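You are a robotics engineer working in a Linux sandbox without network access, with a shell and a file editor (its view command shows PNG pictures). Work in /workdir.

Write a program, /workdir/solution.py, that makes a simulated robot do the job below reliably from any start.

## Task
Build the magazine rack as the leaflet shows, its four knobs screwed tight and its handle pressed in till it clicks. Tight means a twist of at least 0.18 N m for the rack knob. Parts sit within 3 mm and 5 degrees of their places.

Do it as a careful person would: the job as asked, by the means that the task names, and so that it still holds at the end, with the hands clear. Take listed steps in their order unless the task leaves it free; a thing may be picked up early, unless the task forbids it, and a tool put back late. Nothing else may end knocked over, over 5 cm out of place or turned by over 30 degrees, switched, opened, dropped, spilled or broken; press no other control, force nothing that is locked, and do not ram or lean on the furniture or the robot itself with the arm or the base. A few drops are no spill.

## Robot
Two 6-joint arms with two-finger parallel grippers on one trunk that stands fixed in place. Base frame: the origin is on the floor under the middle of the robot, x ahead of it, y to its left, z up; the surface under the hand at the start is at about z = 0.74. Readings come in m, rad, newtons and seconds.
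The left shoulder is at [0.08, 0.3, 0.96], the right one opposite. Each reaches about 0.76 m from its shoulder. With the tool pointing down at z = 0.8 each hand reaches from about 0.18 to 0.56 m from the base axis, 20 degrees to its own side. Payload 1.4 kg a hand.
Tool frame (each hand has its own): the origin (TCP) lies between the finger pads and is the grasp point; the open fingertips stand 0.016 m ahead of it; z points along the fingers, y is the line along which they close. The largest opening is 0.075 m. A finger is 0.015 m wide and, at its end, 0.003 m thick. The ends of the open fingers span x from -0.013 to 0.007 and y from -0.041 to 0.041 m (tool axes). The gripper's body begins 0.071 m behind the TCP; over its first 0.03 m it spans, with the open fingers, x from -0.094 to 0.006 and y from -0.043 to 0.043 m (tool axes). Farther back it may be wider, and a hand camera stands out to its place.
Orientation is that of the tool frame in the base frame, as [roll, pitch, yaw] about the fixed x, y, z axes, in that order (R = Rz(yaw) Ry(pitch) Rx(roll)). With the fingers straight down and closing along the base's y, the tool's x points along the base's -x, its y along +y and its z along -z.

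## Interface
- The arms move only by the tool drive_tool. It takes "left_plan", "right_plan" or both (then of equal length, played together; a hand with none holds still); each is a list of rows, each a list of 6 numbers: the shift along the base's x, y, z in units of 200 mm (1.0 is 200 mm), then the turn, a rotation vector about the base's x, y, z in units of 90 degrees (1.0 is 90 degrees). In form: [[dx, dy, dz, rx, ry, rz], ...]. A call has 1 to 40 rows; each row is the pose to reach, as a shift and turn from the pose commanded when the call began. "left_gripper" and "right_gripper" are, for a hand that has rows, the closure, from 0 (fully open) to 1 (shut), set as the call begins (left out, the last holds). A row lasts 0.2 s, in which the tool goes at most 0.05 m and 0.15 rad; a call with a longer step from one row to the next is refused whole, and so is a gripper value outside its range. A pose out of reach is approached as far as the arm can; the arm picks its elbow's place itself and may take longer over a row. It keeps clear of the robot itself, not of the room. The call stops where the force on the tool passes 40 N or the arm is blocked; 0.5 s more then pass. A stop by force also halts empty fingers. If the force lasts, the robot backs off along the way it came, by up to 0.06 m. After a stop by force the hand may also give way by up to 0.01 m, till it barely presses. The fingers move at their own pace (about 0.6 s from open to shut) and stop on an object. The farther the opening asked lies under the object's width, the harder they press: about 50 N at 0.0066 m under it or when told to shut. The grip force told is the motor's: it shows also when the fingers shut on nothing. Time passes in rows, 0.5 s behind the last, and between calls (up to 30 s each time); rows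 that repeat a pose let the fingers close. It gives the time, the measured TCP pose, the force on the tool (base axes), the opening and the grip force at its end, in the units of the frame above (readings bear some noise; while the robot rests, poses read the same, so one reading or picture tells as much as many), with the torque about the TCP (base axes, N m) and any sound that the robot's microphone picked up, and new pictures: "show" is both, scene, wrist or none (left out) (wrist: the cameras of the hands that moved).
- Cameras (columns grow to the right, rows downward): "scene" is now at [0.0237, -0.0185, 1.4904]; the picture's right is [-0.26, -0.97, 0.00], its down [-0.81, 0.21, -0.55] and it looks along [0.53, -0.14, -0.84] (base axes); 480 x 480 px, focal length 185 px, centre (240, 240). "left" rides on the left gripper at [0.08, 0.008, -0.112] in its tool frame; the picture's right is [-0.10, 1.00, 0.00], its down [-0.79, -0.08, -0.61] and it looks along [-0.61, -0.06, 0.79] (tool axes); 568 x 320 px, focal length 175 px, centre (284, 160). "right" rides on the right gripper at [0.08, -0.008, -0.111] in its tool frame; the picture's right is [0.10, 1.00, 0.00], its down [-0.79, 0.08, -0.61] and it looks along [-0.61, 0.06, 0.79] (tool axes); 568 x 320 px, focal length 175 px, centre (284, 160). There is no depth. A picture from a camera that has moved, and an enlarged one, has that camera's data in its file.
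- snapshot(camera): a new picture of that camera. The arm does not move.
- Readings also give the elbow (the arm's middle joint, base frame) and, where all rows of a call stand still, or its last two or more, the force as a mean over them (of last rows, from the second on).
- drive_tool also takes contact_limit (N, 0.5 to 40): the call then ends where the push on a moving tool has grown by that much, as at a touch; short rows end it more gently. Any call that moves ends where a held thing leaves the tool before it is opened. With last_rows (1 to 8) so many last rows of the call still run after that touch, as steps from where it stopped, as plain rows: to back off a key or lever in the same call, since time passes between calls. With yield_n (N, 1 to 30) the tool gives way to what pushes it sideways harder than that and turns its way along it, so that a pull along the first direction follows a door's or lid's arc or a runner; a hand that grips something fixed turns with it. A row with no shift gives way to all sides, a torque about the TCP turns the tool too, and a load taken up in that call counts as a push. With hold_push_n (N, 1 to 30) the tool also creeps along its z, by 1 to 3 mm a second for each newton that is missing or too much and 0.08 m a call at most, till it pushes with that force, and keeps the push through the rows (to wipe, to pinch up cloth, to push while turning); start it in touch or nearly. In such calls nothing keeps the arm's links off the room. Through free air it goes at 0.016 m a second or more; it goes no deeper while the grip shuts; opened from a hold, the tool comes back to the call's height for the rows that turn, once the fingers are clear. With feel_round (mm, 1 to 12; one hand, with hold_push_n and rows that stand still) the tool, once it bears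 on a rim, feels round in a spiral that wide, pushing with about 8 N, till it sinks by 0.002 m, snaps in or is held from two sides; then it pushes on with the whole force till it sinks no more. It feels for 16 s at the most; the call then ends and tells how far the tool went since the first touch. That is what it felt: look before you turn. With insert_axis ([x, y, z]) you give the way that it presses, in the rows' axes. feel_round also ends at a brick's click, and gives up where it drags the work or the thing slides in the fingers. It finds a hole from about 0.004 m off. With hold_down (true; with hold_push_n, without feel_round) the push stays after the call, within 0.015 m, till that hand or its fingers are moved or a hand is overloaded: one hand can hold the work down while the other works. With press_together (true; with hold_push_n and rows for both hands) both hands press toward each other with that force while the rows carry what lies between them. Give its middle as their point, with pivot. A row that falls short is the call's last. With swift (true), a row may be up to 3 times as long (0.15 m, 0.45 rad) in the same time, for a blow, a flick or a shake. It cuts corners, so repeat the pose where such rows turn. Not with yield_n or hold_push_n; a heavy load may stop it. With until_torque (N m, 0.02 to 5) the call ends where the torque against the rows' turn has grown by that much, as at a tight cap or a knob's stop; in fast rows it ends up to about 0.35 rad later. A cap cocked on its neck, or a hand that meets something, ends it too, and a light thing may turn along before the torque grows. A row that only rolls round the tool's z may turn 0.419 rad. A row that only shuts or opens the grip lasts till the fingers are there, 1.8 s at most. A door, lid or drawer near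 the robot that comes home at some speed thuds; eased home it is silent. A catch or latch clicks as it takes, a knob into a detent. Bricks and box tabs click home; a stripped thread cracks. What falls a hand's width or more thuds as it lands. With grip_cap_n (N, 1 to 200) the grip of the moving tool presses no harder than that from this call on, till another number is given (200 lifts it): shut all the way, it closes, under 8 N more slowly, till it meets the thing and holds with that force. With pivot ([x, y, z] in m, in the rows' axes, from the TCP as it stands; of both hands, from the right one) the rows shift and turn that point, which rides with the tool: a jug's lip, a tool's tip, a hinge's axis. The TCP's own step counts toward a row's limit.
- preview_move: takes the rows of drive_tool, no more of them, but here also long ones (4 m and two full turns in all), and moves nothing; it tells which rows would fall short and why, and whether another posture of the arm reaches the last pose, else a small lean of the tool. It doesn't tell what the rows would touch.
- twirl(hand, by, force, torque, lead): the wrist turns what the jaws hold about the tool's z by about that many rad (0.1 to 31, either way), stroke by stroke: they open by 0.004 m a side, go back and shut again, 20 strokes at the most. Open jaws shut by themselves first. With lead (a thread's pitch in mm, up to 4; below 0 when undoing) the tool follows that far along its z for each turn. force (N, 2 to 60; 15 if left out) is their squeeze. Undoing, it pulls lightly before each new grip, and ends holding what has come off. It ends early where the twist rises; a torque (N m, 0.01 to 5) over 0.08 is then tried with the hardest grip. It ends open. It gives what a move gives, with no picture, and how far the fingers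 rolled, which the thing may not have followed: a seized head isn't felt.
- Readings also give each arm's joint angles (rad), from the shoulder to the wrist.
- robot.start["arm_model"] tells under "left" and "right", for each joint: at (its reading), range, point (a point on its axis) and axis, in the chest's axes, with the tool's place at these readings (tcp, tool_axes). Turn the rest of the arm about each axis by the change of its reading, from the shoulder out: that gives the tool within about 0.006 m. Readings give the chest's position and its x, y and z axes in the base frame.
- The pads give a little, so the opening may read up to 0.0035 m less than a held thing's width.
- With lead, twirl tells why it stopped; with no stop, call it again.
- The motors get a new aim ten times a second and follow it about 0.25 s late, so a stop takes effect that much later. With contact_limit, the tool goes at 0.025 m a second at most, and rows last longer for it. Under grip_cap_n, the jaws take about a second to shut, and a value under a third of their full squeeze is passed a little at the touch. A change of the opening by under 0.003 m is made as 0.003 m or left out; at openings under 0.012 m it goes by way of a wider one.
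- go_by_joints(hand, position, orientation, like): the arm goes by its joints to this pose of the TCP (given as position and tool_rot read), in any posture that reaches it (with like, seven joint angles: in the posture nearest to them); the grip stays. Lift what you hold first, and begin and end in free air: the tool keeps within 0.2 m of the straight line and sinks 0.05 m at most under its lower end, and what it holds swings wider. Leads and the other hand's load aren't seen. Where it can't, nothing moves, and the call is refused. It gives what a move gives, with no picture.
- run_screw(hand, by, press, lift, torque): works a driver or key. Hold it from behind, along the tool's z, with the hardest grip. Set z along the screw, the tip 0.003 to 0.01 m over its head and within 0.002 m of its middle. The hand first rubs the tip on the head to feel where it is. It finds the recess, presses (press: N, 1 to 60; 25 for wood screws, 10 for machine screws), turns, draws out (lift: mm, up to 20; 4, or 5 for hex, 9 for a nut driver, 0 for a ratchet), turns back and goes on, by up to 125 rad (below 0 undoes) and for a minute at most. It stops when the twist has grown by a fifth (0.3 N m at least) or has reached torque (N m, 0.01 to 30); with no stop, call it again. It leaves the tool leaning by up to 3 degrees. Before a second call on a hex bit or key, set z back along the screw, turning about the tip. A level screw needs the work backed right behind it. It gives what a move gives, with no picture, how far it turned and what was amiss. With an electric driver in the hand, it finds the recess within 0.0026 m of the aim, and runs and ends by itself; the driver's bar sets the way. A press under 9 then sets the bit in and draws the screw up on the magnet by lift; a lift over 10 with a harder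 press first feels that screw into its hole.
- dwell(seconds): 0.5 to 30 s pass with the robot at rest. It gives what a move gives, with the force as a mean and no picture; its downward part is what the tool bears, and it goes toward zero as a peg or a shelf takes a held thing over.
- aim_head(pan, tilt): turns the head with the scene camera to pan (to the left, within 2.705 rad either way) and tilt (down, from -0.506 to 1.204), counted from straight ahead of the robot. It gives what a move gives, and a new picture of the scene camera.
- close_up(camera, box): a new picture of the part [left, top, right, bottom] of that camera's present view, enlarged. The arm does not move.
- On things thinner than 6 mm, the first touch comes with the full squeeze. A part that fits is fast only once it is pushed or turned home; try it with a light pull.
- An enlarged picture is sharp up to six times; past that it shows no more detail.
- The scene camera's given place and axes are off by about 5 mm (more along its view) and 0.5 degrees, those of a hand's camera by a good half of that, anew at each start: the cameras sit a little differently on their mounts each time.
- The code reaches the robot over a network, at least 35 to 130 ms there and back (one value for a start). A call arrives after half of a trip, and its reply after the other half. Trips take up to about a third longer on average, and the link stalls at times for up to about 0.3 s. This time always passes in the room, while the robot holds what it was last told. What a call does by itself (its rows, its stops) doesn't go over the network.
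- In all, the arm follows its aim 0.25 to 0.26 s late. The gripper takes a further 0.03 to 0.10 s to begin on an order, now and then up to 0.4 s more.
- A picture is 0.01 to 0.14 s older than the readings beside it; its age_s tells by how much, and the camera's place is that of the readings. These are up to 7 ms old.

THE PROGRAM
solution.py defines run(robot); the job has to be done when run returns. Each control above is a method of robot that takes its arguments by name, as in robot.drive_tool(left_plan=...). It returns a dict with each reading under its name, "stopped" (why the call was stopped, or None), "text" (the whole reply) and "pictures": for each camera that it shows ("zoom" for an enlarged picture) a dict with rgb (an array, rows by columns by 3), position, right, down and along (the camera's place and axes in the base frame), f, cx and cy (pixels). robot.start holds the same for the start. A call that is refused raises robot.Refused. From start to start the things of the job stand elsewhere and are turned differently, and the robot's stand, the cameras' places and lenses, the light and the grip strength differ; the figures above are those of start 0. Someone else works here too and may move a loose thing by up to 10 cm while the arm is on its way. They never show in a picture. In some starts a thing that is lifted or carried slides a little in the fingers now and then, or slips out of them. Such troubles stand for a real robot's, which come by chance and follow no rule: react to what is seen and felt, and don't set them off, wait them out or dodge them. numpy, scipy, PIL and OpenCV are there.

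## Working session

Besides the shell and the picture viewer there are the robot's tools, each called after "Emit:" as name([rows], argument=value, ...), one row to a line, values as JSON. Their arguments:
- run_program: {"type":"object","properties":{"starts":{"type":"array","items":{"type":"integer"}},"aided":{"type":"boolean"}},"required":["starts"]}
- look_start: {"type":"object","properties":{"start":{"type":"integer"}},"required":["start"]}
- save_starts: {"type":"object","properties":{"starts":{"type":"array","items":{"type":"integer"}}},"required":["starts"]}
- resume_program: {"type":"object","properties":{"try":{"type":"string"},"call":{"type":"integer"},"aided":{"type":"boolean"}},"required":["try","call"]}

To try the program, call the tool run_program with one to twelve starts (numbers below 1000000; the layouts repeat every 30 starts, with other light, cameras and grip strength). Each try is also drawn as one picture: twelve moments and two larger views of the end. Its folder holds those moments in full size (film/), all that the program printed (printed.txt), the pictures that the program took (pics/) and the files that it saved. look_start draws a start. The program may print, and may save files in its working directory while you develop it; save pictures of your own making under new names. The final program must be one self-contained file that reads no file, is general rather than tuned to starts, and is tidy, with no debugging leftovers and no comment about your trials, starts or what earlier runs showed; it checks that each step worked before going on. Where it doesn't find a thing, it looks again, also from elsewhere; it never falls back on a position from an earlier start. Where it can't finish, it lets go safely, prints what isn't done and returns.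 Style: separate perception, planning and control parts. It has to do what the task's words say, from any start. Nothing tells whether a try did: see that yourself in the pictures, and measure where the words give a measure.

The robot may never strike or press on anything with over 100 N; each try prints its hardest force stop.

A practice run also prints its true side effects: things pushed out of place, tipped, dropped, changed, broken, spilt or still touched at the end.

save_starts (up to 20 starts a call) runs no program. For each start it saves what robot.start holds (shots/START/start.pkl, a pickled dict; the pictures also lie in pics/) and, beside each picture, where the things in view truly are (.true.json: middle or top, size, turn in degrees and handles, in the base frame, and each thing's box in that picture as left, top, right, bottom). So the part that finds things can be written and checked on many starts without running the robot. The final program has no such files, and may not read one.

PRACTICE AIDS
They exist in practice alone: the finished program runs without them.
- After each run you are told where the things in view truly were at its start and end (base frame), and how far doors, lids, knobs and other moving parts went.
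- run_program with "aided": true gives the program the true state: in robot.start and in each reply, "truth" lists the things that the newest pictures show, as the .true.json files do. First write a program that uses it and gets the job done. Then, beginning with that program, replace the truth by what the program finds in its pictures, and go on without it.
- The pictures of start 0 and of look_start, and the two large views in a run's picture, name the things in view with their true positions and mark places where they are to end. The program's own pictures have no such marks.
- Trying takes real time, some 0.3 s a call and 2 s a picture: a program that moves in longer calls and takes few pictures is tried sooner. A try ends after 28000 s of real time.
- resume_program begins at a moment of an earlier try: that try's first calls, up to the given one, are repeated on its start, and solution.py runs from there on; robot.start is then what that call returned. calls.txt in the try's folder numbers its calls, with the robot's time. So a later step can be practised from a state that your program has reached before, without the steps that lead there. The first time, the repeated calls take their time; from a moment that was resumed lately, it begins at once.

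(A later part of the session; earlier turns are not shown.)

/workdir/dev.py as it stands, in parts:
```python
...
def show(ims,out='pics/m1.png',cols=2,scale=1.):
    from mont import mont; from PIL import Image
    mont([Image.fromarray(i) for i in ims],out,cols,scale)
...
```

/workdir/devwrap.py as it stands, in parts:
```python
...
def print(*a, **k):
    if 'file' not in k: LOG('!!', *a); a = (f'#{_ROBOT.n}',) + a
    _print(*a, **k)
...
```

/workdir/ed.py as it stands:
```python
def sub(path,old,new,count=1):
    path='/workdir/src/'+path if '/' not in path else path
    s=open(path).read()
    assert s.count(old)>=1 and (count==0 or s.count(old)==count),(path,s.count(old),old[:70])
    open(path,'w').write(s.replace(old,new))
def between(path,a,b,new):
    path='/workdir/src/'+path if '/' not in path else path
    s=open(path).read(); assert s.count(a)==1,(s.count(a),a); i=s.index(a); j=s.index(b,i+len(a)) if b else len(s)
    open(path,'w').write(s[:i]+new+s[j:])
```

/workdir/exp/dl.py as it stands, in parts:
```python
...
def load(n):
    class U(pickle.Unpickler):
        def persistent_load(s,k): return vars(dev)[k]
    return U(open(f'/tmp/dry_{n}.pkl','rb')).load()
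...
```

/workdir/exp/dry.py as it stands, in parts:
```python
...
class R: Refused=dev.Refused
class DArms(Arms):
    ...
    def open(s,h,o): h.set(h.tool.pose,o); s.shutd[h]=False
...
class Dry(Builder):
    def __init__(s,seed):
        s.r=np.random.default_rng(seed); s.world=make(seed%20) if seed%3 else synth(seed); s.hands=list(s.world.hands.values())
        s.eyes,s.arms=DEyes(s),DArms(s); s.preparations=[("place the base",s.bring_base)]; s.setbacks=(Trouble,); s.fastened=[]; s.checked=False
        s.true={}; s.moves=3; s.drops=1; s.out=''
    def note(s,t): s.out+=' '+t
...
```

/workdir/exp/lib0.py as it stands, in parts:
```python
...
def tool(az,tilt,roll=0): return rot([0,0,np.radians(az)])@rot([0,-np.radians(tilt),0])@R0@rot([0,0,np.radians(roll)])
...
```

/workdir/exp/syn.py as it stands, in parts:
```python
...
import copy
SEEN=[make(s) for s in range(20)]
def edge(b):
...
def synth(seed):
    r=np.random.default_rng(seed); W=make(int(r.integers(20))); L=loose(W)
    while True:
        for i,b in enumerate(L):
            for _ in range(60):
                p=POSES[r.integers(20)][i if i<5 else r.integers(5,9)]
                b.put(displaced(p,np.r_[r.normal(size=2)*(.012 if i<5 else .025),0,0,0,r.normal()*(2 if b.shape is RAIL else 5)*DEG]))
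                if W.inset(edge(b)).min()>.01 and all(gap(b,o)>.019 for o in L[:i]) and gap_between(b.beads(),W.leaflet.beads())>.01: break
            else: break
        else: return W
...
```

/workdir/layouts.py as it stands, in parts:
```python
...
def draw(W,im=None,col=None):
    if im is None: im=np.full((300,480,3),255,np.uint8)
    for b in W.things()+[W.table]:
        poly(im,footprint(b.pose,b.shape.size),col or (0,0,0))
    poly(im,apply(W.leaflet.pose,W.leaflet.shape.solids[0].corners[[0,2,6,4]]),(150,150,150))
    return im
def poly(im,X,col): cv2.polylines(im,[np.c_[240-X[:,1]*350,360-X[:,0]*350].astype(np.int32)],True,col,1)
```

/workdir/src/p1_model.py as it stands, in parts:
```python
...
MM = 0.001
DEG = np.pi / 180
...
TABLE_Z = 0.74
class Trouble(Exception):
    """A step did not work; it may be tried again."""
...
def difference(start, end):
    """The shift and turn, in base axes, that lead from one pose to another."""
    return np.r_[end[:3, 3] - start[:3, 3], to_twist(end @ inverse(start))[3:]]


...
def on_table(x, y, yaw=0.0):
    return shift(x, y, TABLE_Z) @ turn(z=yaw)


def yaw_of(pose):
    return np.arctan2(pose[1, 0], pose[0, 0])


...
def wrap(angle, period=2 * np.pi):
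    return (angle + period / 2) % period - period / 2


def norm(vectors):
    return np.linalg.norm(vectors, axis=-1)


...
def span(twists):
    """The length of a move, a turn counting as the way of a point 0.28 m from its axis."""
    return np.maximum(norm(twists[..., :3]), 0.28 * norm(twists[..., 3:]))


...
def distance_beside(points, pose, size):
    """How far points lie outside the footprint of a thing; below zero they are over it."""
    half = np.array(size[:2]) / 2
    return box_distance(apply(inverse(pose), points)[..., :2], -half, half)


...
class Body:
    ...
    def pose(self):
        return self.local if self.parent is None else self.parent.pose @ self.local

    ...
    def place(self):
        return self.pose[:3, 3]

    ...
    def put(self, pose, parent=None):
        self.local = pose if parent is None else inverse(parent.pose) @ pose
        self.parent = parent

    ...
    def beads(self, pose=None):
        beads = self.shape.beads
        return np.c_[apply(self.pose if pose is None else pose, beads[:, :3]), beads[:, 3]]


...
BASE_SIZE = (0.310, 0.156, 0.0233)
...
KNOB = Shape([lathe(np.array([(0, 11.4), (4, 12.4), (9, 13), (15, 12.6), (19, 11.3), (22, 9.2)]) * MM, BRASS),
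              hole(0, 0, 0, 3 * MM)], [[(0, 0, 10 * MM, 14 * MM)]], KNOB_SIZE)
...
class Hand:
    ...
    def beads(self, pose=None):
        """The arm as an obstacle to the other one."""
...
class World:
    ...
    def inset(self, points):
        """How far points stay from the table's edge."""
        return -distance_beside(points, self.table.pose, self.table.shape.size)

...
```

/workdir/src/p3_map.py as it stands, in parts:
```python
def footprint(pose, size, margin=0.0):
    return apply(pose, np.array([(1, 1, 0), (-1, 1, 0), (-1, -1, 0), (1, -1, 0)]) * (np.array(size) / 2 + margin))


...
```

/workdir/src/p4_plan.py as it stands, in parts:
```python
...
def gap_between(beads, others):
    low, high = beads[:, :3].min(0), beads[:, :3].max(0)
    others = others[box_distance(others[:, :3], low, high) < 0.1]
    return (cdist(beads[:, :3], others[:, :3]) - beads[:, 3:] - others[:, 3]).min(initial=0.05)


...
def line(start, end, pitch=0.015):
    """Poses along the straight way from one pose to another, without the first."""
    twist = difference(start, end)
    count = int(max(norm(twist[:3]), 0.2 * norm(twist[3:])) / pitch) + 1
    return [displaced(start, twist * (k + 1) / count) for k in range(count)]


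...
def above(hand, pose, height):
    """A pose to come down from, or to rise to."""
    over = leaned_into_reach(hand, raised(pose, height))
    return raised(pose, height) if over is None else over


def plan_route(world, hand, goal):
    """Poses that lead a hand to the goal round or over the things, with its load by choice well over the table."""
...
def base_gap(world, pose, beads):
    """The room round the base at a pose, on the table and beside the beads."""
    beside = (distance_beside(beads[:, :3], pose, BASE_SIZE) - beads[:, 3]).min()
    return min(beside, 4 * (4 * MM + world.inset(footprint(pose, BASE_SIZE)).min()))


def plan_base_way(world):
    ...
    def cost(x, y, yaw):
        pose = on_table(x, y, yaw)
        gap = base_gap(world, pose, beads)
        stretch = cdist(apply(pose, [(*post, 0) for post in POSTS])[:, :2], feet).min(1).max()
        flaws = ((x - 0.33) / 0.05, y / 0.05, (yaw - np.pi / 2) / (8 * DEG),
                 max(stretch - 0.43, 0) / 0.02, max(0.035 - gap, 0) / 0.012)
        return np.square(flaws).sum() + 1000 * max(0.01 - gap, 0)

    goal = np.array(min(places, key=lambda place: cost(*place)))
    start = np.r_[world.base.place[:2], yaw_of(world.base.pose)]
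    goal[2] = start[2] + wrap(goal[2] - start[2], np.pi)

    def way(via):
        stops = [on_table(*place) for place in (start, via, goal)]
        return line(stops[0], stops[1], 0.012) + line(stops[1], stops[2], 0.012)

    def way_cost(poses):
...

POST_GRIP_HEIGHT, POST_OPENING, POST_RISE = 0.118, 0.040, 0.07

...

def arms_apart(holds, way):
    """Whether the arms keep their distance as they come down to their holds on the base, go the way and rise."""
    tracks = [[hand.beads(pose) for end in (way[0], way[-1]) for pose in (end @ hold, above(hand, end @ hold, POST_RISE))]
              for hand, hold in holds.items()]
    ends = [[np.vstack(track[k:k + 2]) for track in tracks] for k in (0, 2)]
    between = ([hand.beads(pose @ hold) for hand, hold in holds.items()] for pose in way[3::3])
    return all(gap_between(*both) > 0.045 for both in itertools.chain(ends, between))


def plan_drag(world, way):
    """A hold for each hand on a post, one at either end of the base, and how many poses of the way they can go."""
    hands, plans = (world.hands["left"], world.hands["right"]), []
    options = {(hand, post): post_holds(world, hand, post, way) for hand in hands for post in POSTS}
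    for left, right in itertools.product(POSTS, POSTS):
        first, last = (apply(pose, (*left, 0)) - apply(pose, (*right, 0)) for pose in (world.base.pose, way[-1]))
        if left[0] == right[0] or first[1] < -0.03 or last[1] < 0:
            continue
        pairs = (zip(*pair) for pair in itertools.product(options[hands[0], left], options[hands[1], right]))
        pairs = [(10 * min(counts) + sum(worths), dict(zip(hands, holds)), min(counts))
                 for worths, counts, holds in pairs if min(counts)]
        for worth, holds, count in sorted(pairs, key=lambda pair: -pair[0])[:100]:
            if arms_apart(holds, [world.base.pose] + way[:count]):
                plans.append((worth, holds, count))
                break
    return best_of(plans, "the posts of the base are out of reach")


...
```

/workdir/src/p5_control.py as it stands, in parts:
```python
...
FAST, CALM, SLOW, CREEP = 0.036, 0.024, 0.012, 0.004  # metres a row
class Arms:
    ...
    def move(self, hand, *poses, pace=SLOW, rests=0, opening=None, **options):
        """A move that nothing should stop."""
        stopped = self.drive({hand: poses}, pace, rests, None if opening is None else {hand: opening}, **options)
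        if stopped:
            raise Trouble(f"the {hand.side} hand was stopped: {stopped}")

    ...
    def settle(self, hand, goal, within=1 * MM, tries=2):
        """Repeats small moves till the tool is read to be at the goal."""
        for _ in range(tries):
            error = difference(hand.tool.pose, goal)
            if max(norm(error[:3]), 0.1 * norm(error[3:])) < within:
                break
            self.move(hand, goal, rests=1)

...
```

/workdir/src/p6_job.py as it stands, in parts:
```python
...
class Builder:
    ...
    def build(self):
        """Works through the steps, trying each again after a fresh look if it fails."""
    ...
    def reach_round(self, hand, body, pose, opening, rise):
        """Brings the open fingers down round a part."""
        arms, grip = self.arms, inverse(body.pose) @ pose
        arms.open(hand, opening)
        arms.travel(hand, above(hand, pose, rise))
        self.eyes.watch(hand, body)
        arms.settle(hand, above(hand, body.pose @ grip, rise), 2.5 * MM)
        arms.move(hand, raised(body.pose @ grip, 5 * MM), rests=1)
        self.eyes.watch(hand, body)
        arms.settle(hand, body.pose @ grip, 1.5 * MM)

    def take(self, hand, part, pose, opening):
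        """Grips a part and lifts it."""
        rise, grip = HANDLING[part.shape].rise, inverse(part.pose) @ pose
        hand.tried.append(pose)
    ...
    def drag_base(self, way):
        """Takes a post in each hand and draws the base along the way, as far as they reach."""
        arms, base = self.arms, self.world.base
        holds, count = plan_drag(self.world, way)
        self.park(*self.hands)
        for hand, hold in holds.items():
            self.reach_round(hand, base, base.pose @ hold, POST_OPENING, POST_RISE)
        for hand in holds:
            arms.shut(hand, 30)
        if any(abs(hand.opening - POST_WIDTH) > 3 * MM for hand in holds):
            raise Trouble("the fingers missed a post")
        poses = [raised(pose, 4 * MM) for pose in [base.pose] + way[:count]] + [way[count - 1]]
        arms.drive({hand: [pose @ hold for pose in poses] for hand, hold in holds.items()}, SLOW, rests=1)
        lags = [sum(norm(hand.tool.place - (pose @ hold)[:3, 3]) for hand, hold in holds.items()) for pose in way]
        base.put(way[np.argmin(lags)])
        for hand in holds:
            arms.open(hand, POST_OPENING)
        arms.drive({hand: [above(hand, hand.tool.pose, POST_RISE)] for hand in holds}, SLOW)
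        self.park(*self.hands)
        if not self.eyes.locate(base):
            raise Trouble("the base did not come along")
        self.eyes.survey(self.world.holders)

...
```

View /workdir/pics/m20.png

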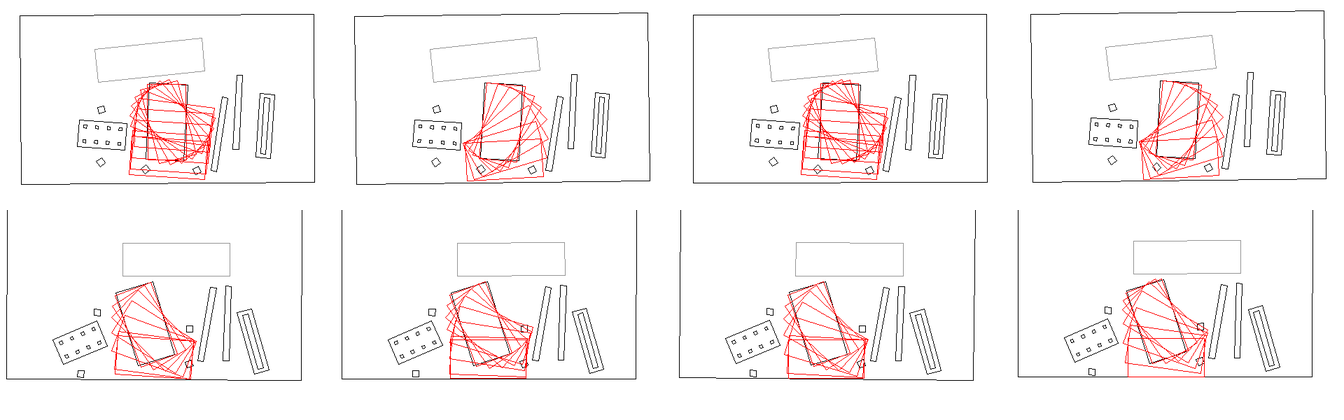

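```bash
cd /workdir && cat > /tmp/e.py <<'EOF'
exec(open('/workdir/ed.py').read())
between('p4_plan.py','    goal = np.array(min(places, key=lambda place: cost(*place)))','POST_GRIP_HEIGHT, POST_OPENING','''    def ways(start, goal):
        for x, aside, yaw in itertools.product(np.linspace(start[0], goal[0], 5), np.arange(-0.06, 0.061, 0.015),
                                               np.linspace(start[2], goal[2], 5)):
            via = on_table(x, (start[1] + goal[1]) / 2 + aside, yaw)
            yield line(on_table(*start), via, 0.012) + line(via, on_table(*goal), 0.012)

    def way_cost(poses):
        return 0.1 * len(poses) + sum((max(0.02 - base_gap(world, pose, beads), 0) / 0.01) ** 2 for pose in poses)

    (*spot, across), now = min(places, key=lambda place: cost(*place)), yaw_of(world.base.pose)
    angles = [angle for angle in wrap(across - now + np.array([0, np.pi])) if abs(angle) < 100 * DEG]
    return min((way for angle in angles for way in ways((*world.base.place[:2], now), (*spot, now + angle))),
               key=way_cost)


''')
between('p4_plan.py','def arms_apart(holds, way):','def plan_drag','''def arms_apart(holds, way):
    """Whether the arms keep their distance along the way, at their holds on the base as well as over them."""
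    def swept(hand, pose):
        return np.vstack([hand.beads(pose), hand.beads(above(hand, pose, POST_RISE))])

    steps = [way[k] for k in np.linspace(0, len(way) - 1, 6).astype(int)]
    return all(gap_between(*(swept(hand, step @ hold) for hand, hold in holds.items())) > 0.045 for step in steps)


''')
sub('p6_job.py','''        arms.settle(hand, body.pose @ grip, 1.5 * MM)

''','''        arms.settle(hand, body.pose @ grip, 1.5 * MM)
        if norm(hand.tool.place - (body.pose @ grip)[:3, 3]) > 0.012:
            raise Trouble(f"the {hand.side} hand does not get to the {body.name}")

''')
sub('p6_job.py','''            self.reach_round(hand, base, base.pose @ hold, POST_OPENING, POST_RISE)
''','''            hand.tried.append(base.pose @ hold)
            self.reach_round(hand, base, base.pose @ hold, POST_OPENING, POST_RISE)
''')
sub('p6_job.py','''        for hand in holds:
            arms.open(hand, POST_OPENING)
''','''        for hand in holds:
            hand.tried = []
            arms.open(hand, POST_OPENING)
''')
EOF
./py /tmp/e.py
sed -i 's/make(seed%20) if seed%3 else synth(seed)/make(seed%30) if seed<60 or seed%3 else synth(seed)/' exp/dry.py
sed -i 's/range(20)/range(30)/; s/r.integers(20)/r.integers(30)/g' exp/syn.py
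cat > exp/risk.py <<'EOF'
import sys; sys.path.insert(0,'exp'); from dry import *
def odds(W,h,poses):
    out=[]
    for p in poses:
        q=(p@h.load.local)[:3,3]; d=.005+.35*max(q[2]-TABLE_Z,0)
        f=lambda s:.5*np.exp(-1.3*s/d) if s>0 else 1-.5*np.exp(1.3*s/d)
        out.append((f(W.inset(q)),f(distance_beside(q,W.base.pose,BASE_SIZE))))
    return np.array(out)
old=DArms.travel
def travel(s,h,goal,opening=None):
    if h.load is not None and h.load.shape is KNOB:
        t=time.time(); r=[h.tool.pose]+plan_route(s.world,h,goal); t=time.time()-t; b=s.b
        dt=np.array([span(difference(a,c)) for a,c in zip(r,r[1:])])/CALM*.2
        o=odds(s.world,h,r[1:]); Q=np.array([(p@h.load.local)[:3,3] for p in r])
        b.carries.append((bool(b.preparations),dt.sum(),Q[:,2].max()-TABLE_Z,*(dt@o),t))
        for a,c in zip(Q,Q[1:]):
            k=np.clip((a[2]-TABLE_Z)/.25,0,1); poly(b.im,np.array([a,c]),(int(255*k),int(180*(1-k)),0 if b.preparations else 255))
        return s.move(h,*r[1:])
    s.move(h,goal)
    if opening: s.open(h,opening)
DArms.travel=travel
ims=[];R=[]
for seed in range(int(sys.argv[1]),30,2):
    import dry; dry.FULL=False
    b=Dry(seed); b.moves=b.drops=0; b.carries=[]; b.im=draw(b.world); b.set_handle=lambda seat:(b.world.handle.put(b.world.base.pose@seat,b.world.base),b.fastened.append(b.world.handle))
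    dev.print=lambda m:b.note(m); b.build(); poly(b.im,footprint(b.world.base.pose,BASE_SIZE),(130,130,255)); cv2.putText(b.im,str(seed),(5,60),0,.8,(0,0,0),2)
    C=np.array(b.carries); R.append(C)
    print(seed,' '.join(f"{'P' if c[0] else 'k'}{c[1]:.0f}s/{c[2]*100:.0f}cm/{c[3]:.2f}" for c in C),b.out,flush=True); pickle.dump((b.im[30:],C),open(f'/tmp/risk{seed}.pkl','wb'))
EOF
cat > exp/risk2.py <<'EOF'
import sys; sys.path.insert(0,'.'); from dev import *
D=[pickle.load(open(f'/tmp/risk{s}.pkl','rb')) for s in range(30)]; C=np.vstack([d[1] for d in D])
for p in (1,0):
    c=C[C[:,0]==p]; print('prep' if p else 'mount',len(c),'time',c[:,1].sum().round(),'top',c[:,2].mean().round(3),'off',c[:,3].sum().round(1),'rack',c[:,4].sum().round(1),'plan s',c[:,5].mean().round(1),c[:,5].max().round(1))
show([d[0] for d in D],'pics/m.png',5,.62)
EOF
time (./py exp/risk.py 0 > /tmp/a 2>&1 & ./py exp/risk.py 1 > /tmp/b 2>&1; wait); sort -n /tmp/a /tmp/b | cut -c1-170; ./py exp/risk2.py
```

```text
Still running in the background as job /tmp/bash_jobs.1000/7972a2216275 (pid 13288).
```

```bash
cd /workdir; cat /tmp/bash_jobs.1000/7972a2216275/stdout; cat /tmp/bash_jobs.1000/7972a2216275/stderr
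```

```text
0 P8s/14cm/0.36 P7s/25cm/0.55 P2s/4cm/0.00 k6s/27cm/0.19 k0s/18cm/0.01 k8s/27cm/0.84 k0s/18cm/0.08 k3s/25cm/0.25 k0s/18cm/0.01 k3s/21cm/0.31 k0s/18cm/0.07 
1 P7s/25cm/0.51 P8s/32cm/0.39 P7s/25cm/0.08 P9s/34cm/0.25 k8s/30cm/0.55 k0s/18cm/0.01 k8s/34cm/0.99 k0s/18cm/0.08 k4s/25cm/0.07 k0s/18cm/0.01 k4s/21cm/0.30 k0s/18cm/0.08 
2 P3s/16cm/0.02 P6s/19cm/0.11 P6s/19cm/0.16 P7s/32cm/0.45 k4s/25cm/0.07 k0s/18cm/0.01 k8s/34cm/0.87 k0s/18cm/0.07 k4s/25cm/0.06 k0s/18cm/0.01 k4s/21cm/0.24 k0s/18cm/0.07 
3 P1s/5cm/0.02 P9s/32cm/0.61 P9s/34cm/0.91 k8s/30cm/0.62 k0s/18cm/0.01 k9s/34cm/1.43 k0s/18cm/0.08 k3s/25cm/0.11 k0s/18cm/0.01 k5s/34cm/0.31 k0s/18cm/0.08 
4 P8s/34cm/0.43 P3s/5cm/0.04 P6s/27cm/0.10 k4s/25cm/0.11 k0s/18cm/0.01 k8s/34cm/1.08 k0s/18cm/0.09 k4s/30cm/0.16 k0s/18cm/0.01 k4s/25cm/0.40 k0s/18cm/0.06 
5 P1s/4cm/0.00 P6s/9cm/0.12 P5s/14cm/0.16 P7s/9cm/0.10 k9s/21cm/0.36 k0s/18cm/0.01 k7s/21cm/0.60 k0s/18cm/0.08 k3s/25cm/0.07 k0s/18cm/0.01 k3s/27cm/0.26 k0s/18cm/0.08 
6 P3s/7cm/0.01 P10s/32cm/0.77 k4s/25cm/0.09 k0s/18cm/0.01 k9s/34cm/1.07 k0s/18cm/0.08 k3s/25cm/0.21 k0s/18cm/0.01 k4s/30cm/0.66 k0s/18cm/0.08 
7 P5s/19cm/0.16 P6s/14cm/0.19 P8s/16cm/0.41 P4s/11cm/0.13 k5s/25cm/0.14 k0s/18cm/0.01 k9s/21cm/0.85 k0s/18cm/0.06 k3s/25cm/0.06 k0s/18cm/0.01 k3s/21cm/0.24 k0s/18cm/0.07 
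8 P4s/9cm/0.04 P6s/25cm/0.28 P8s/27cm/0.38 k7s/35cm/0.55 k0s/18cm/0.01 k4s/25cm/0.51 k0s/18cm/0.09 k3s/25cm/0.08 k0s/18cm/0.01 k4s/25cm/0.48 k0s/18cm/0.09 
9 P3s/4cm/0.00 P9s/32cm/0.39 P8s/32cm/0.76 k7s/30cm/0.45 k0s/18cm/0.01 k8s/34cm/1.22 k0s/18cm/0.09 k3s/25cm/0.16 k0s/18cm/0.01 k5s/27cm/0.44 k0s/18cm/0.09 
10 P10s/16cm/0.32 P8s/25cm/0.36 P8s/19cm/0.38 k7s/21cm/0.37 k0s/18cm/0.01 k10s/21cm/1.29 k0s/18cm/0.07 k3s/25cm/0.08 k0s/18cm/0.01 k3s/21cm/0.25 k0s/18cm/0.07 
11 P3s/9cm/0.01 P5s/19cm/0.16 P4s/14cm/0.03 P9s/32cm/0.51 k5s/25cm/0.12 k0s/18cm/0.01 k7s/27cm/0.79 k0s/18cm/0.08 k3s/25cm/0.13 k0s/18cm/0.01 k3s/21cm/0.28 k0s/18cm/0.08 
12 P7s/19cm/0.33 P7s/32cm/0.30 P8s/32cm/0.29 P6s/19cm/0.16 k4s/25cm/0.07 k0s/18cm/0.01 k7s/27cm/0.72 k0s/18cm/0.08 k4s/25cm/0.07 k0s/18cm/0.01 k4s/21cm/0.28 k0s/18cm/0.08
13 P2s/4cm/0.01 P7s/32cm/0.43 P12s/32cm/0.85 k8s/30cm/0.53 k0s/18cm/0.01 k9s/27cm/1.33 k0s/18cm/0.08 k3s/25cm/0.15 k0s/18cm/0.01 k3s/21cm/0.29 k0s/18cm/0.08 
14 P4s/21cm/0.26 P11s/21cm/0.35 k7s/25cm/0.49 k0s/18cm/0.01 k4s/25cm/0.42 k0s/18cm/0.08 k4s/25cm/0.08 k0s/18cm/0.01 k4s/27cm/0.20 k0s/18cm/0.09 
15 P7s/32cm/0.24 P8s/27cm/0.37 k8s/30cm/0.49 k0s/18cm/0.01 k8s/34cm/1.12 k0s/18cm/0.08 k3s/25cm/0.23 k0s/18cm/0.01 k3s/25cm/0.51 k0s/18cm/0.08 
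16 P7s/32cm/0.27 P10s/28cm/0.55 k7s/27cm/0.42 k0s/18cm/0.01 k8s/34cm/1.12 k0s/18cm/0.08 k4s/30cm/0.14 k0s/18cm/0.01 k3s/21cm/0.31 k0s/18cm/0.08 
17 P10s/32cm/0.38 P8s/32cm/0.72 k8s/30cm/0.48 k0s/18cm/0.01 k8s/34cm/1.11 k0s/18cm/0.08 k4s/30cm/0.13 k0s/18cm/0.01 k4s/27cm/0.41 k0s/18cm/0.08 
18 P10s/21cm/0.40 P9s/32cm/0.38 P8s/27cm/0.36 P3s/11cm/0.12 k5s/25cm/0.28 k0s/18cm/0.01 k9s/34cm/0.82 k0s/18cm/0.07 k4s/25cm/0.06 k0s/18cm/0.01 k4s/21cm/0.25 k0s/18cm/0.0
19 P6s/25cm/0.34 P8s/32cm/0.31 P2s/4cm/0.01 k6s/25cm/0.23 k0s/18cm/0.01 k8s/34cm/0.92 k0s/18cm/0.09 k3s/25cm/0.23 k0s/18cm/0.01 k4s/21cm/0.32 k0s/18cm/0.09 
20 P7s/34cm/0.60 P7s/32cm/0.51 k5s/25cm/0.15 k0s/18cm/0.01 k8s/34cm/0.82 k0s/18cm/0.07 k3s/25cm/0.11 k0s/18cm/0.00 k5s/27cm/0.12 k0s/18cm/0.05 
21 P4s/16cm/0.18 P9s/9cm/0.29 k4s/25cm/0.07 k0s/18cm/0.01 k9s/21cm/0.98 k0s/18cm/0.07 k3s/25cm/0.10 k0s/18cm/0.01 k4s/30cm/0.54 k0s/18cm/0.07 
22 P5s/19cm/0.18 P9s/32cm/0.35 P10s/32cm/0.72 k8s/34cm/0.50 k0s/18cm/0.01 k9s/34cm/1.10 k0s/18cm/0.07 k3s/25cm/0.15 k0s/18cm/0.01 k4s/21cm/0.24 k0s/18cm/0.06 
23 P9s/32cm/0.14 P9s/32cm/0.47 P6s/25cm/0.29 P1s/4cm/0.00 k8s/27cm/0.31 k0s/18cm/0.00 k8s/27cm/0.49 k0s/18cm/0.02 k3s/25cm/0.03 k0s/18cm/0.00 k3s/21cm/0.08 k0s/18cm/0.02 
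24 P2s/7cm/0.00 P7s/21cm/0.24 k3s/21cm/0.03 k0s/18cm/0.00 k4s/30cm/0.32 k0s/18cm/0.02 k3s/25cm/0.02 k0s/18cm/0.00 k4s/21cm/0.09 k0s/18cm/0.02 
25 P8s/19cm/0.14 k4s/25cm/0.41 k0s/18cm/0.00 k8s/25cm/0.90 k0s/18cm/0.01 k5s/30cm/0.08 k0s/18cm/0.00 k4s/25cm/0.10 k0s/18cm/0.01 
26 P4s/19cm/0.20 P5s/27cm/0.48 P3s/7cm/0.00 P8s/27cm/0.46 k5s/25cm/0.10 k0s/18cm/0.01 k7s/21cm/0.55 k0s/18cm/0.08 k2s/21cm/0.10 k0s/18cm/0.01 k3s/21cm/0.23 k0s/18cm/0.06 
27 P5s/16cm/0.25 P9s/34cm/0.67 k7s/27cm/0.42 k0s/18cm/0.01 k4s/18cm/0.65 k0s/19cm/0.15 k3s/25cm/0.18 k0s/18cm/0.01 k3s/25cm/0.53 k0s/18cm/0.09 
28 P7s/21cm/0.48 P7s/27cm/0.30 P2s/4cm/0.00 k6s/25cm/0.30 k0s/18cm/0.01 k3s/21cm/0.31 k0s/18cm/0.08 k3s/30cm/0.28 k0s/18cm/0.01 k4s/21cm/0.33 k0s/18cm/0.09 
29 P4s/14cm/0.03 P9s/32cm/0.46 P7s/14cm/0.26 k5s/25cm/0.10 k0s/18cm/0.01 k9s/34cm/0.72 k0s/18cm/0.08 k3s/25cm/0.06 k0s/18cm/0.01 k4s/27cm/0.40 k0s/18cm/0.08 
prep 88 time 569.0 top 0.215 off 25.8 rack 50.0 plan s 3.3 13.4
mount 240 time 655.0 top 0.22 off 52.8 rack 167.7 plan s 0.9 10.4

real	12m12.931s
user	22m45.555s
sys	0m2.118s
```

View /workdir/pics/m.png

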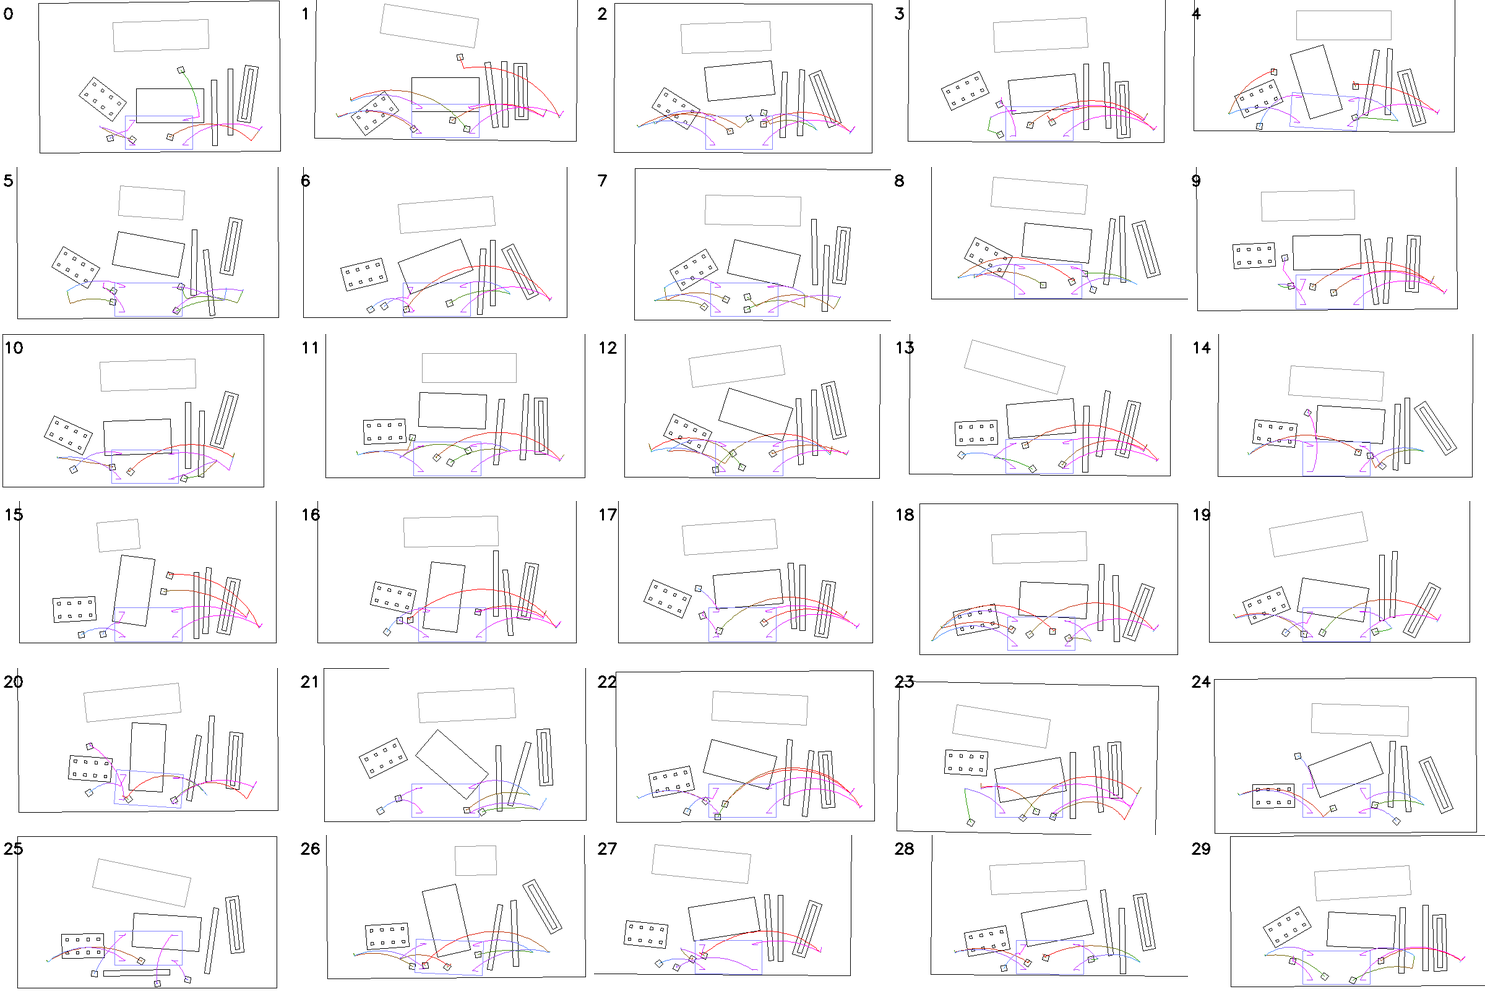

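```bash
cd /workdir && ls && wc -l src/*.py && mkdir -p bak/13 && cp src/*.py bak/13/ && cat build.py
```

```text
bak
build.py
crop.py
dev.py
devwrap.py
ds.sh
ed.py
exp
kin.py
lay.py
layouts.py
lg.sh
mont.py
pic.py
pics
py
runs
shots
sm.sh
solution.py
src
st
start0
v.py
   516 src/p1_model.py
   342 src/p2_fit.py
   408 src/p3_map.py
   590 src/p4_plan.py
   142 src/p5_control.py
   504 src/p6_job.py
  2502 total
"""build.py            -> final solution.py (development hooks stripped)
   build.py exp/x.py [state.pkl] -> development build with main(builder) from exp/x.py"""
import glob, sys, os, re
s=''.join(open(f).read() for f in sorted(glob.glob('/workdir/src/p*.py')))
if len(sys.argv)>1:
    s+=open('/workdir/devwrap.py').read()+f"\nRESUME={os.path.abspath(sys.argv[2]) if len(sys.argv)>2 else None!r}\n"+open(sys.argv[1]).read()
else:
    s=re.sub(r'(?m)^ *(LOG|CHECK|STEP)\(.*\n','',s).rstrip('\n')+'\n'
    assert not re.search(r'\b(LOG|CHECK|STEP|TW)\(',s)
compile(s,'solution.py','exec'); open('/workdir/solution.py','w').write(s)
```

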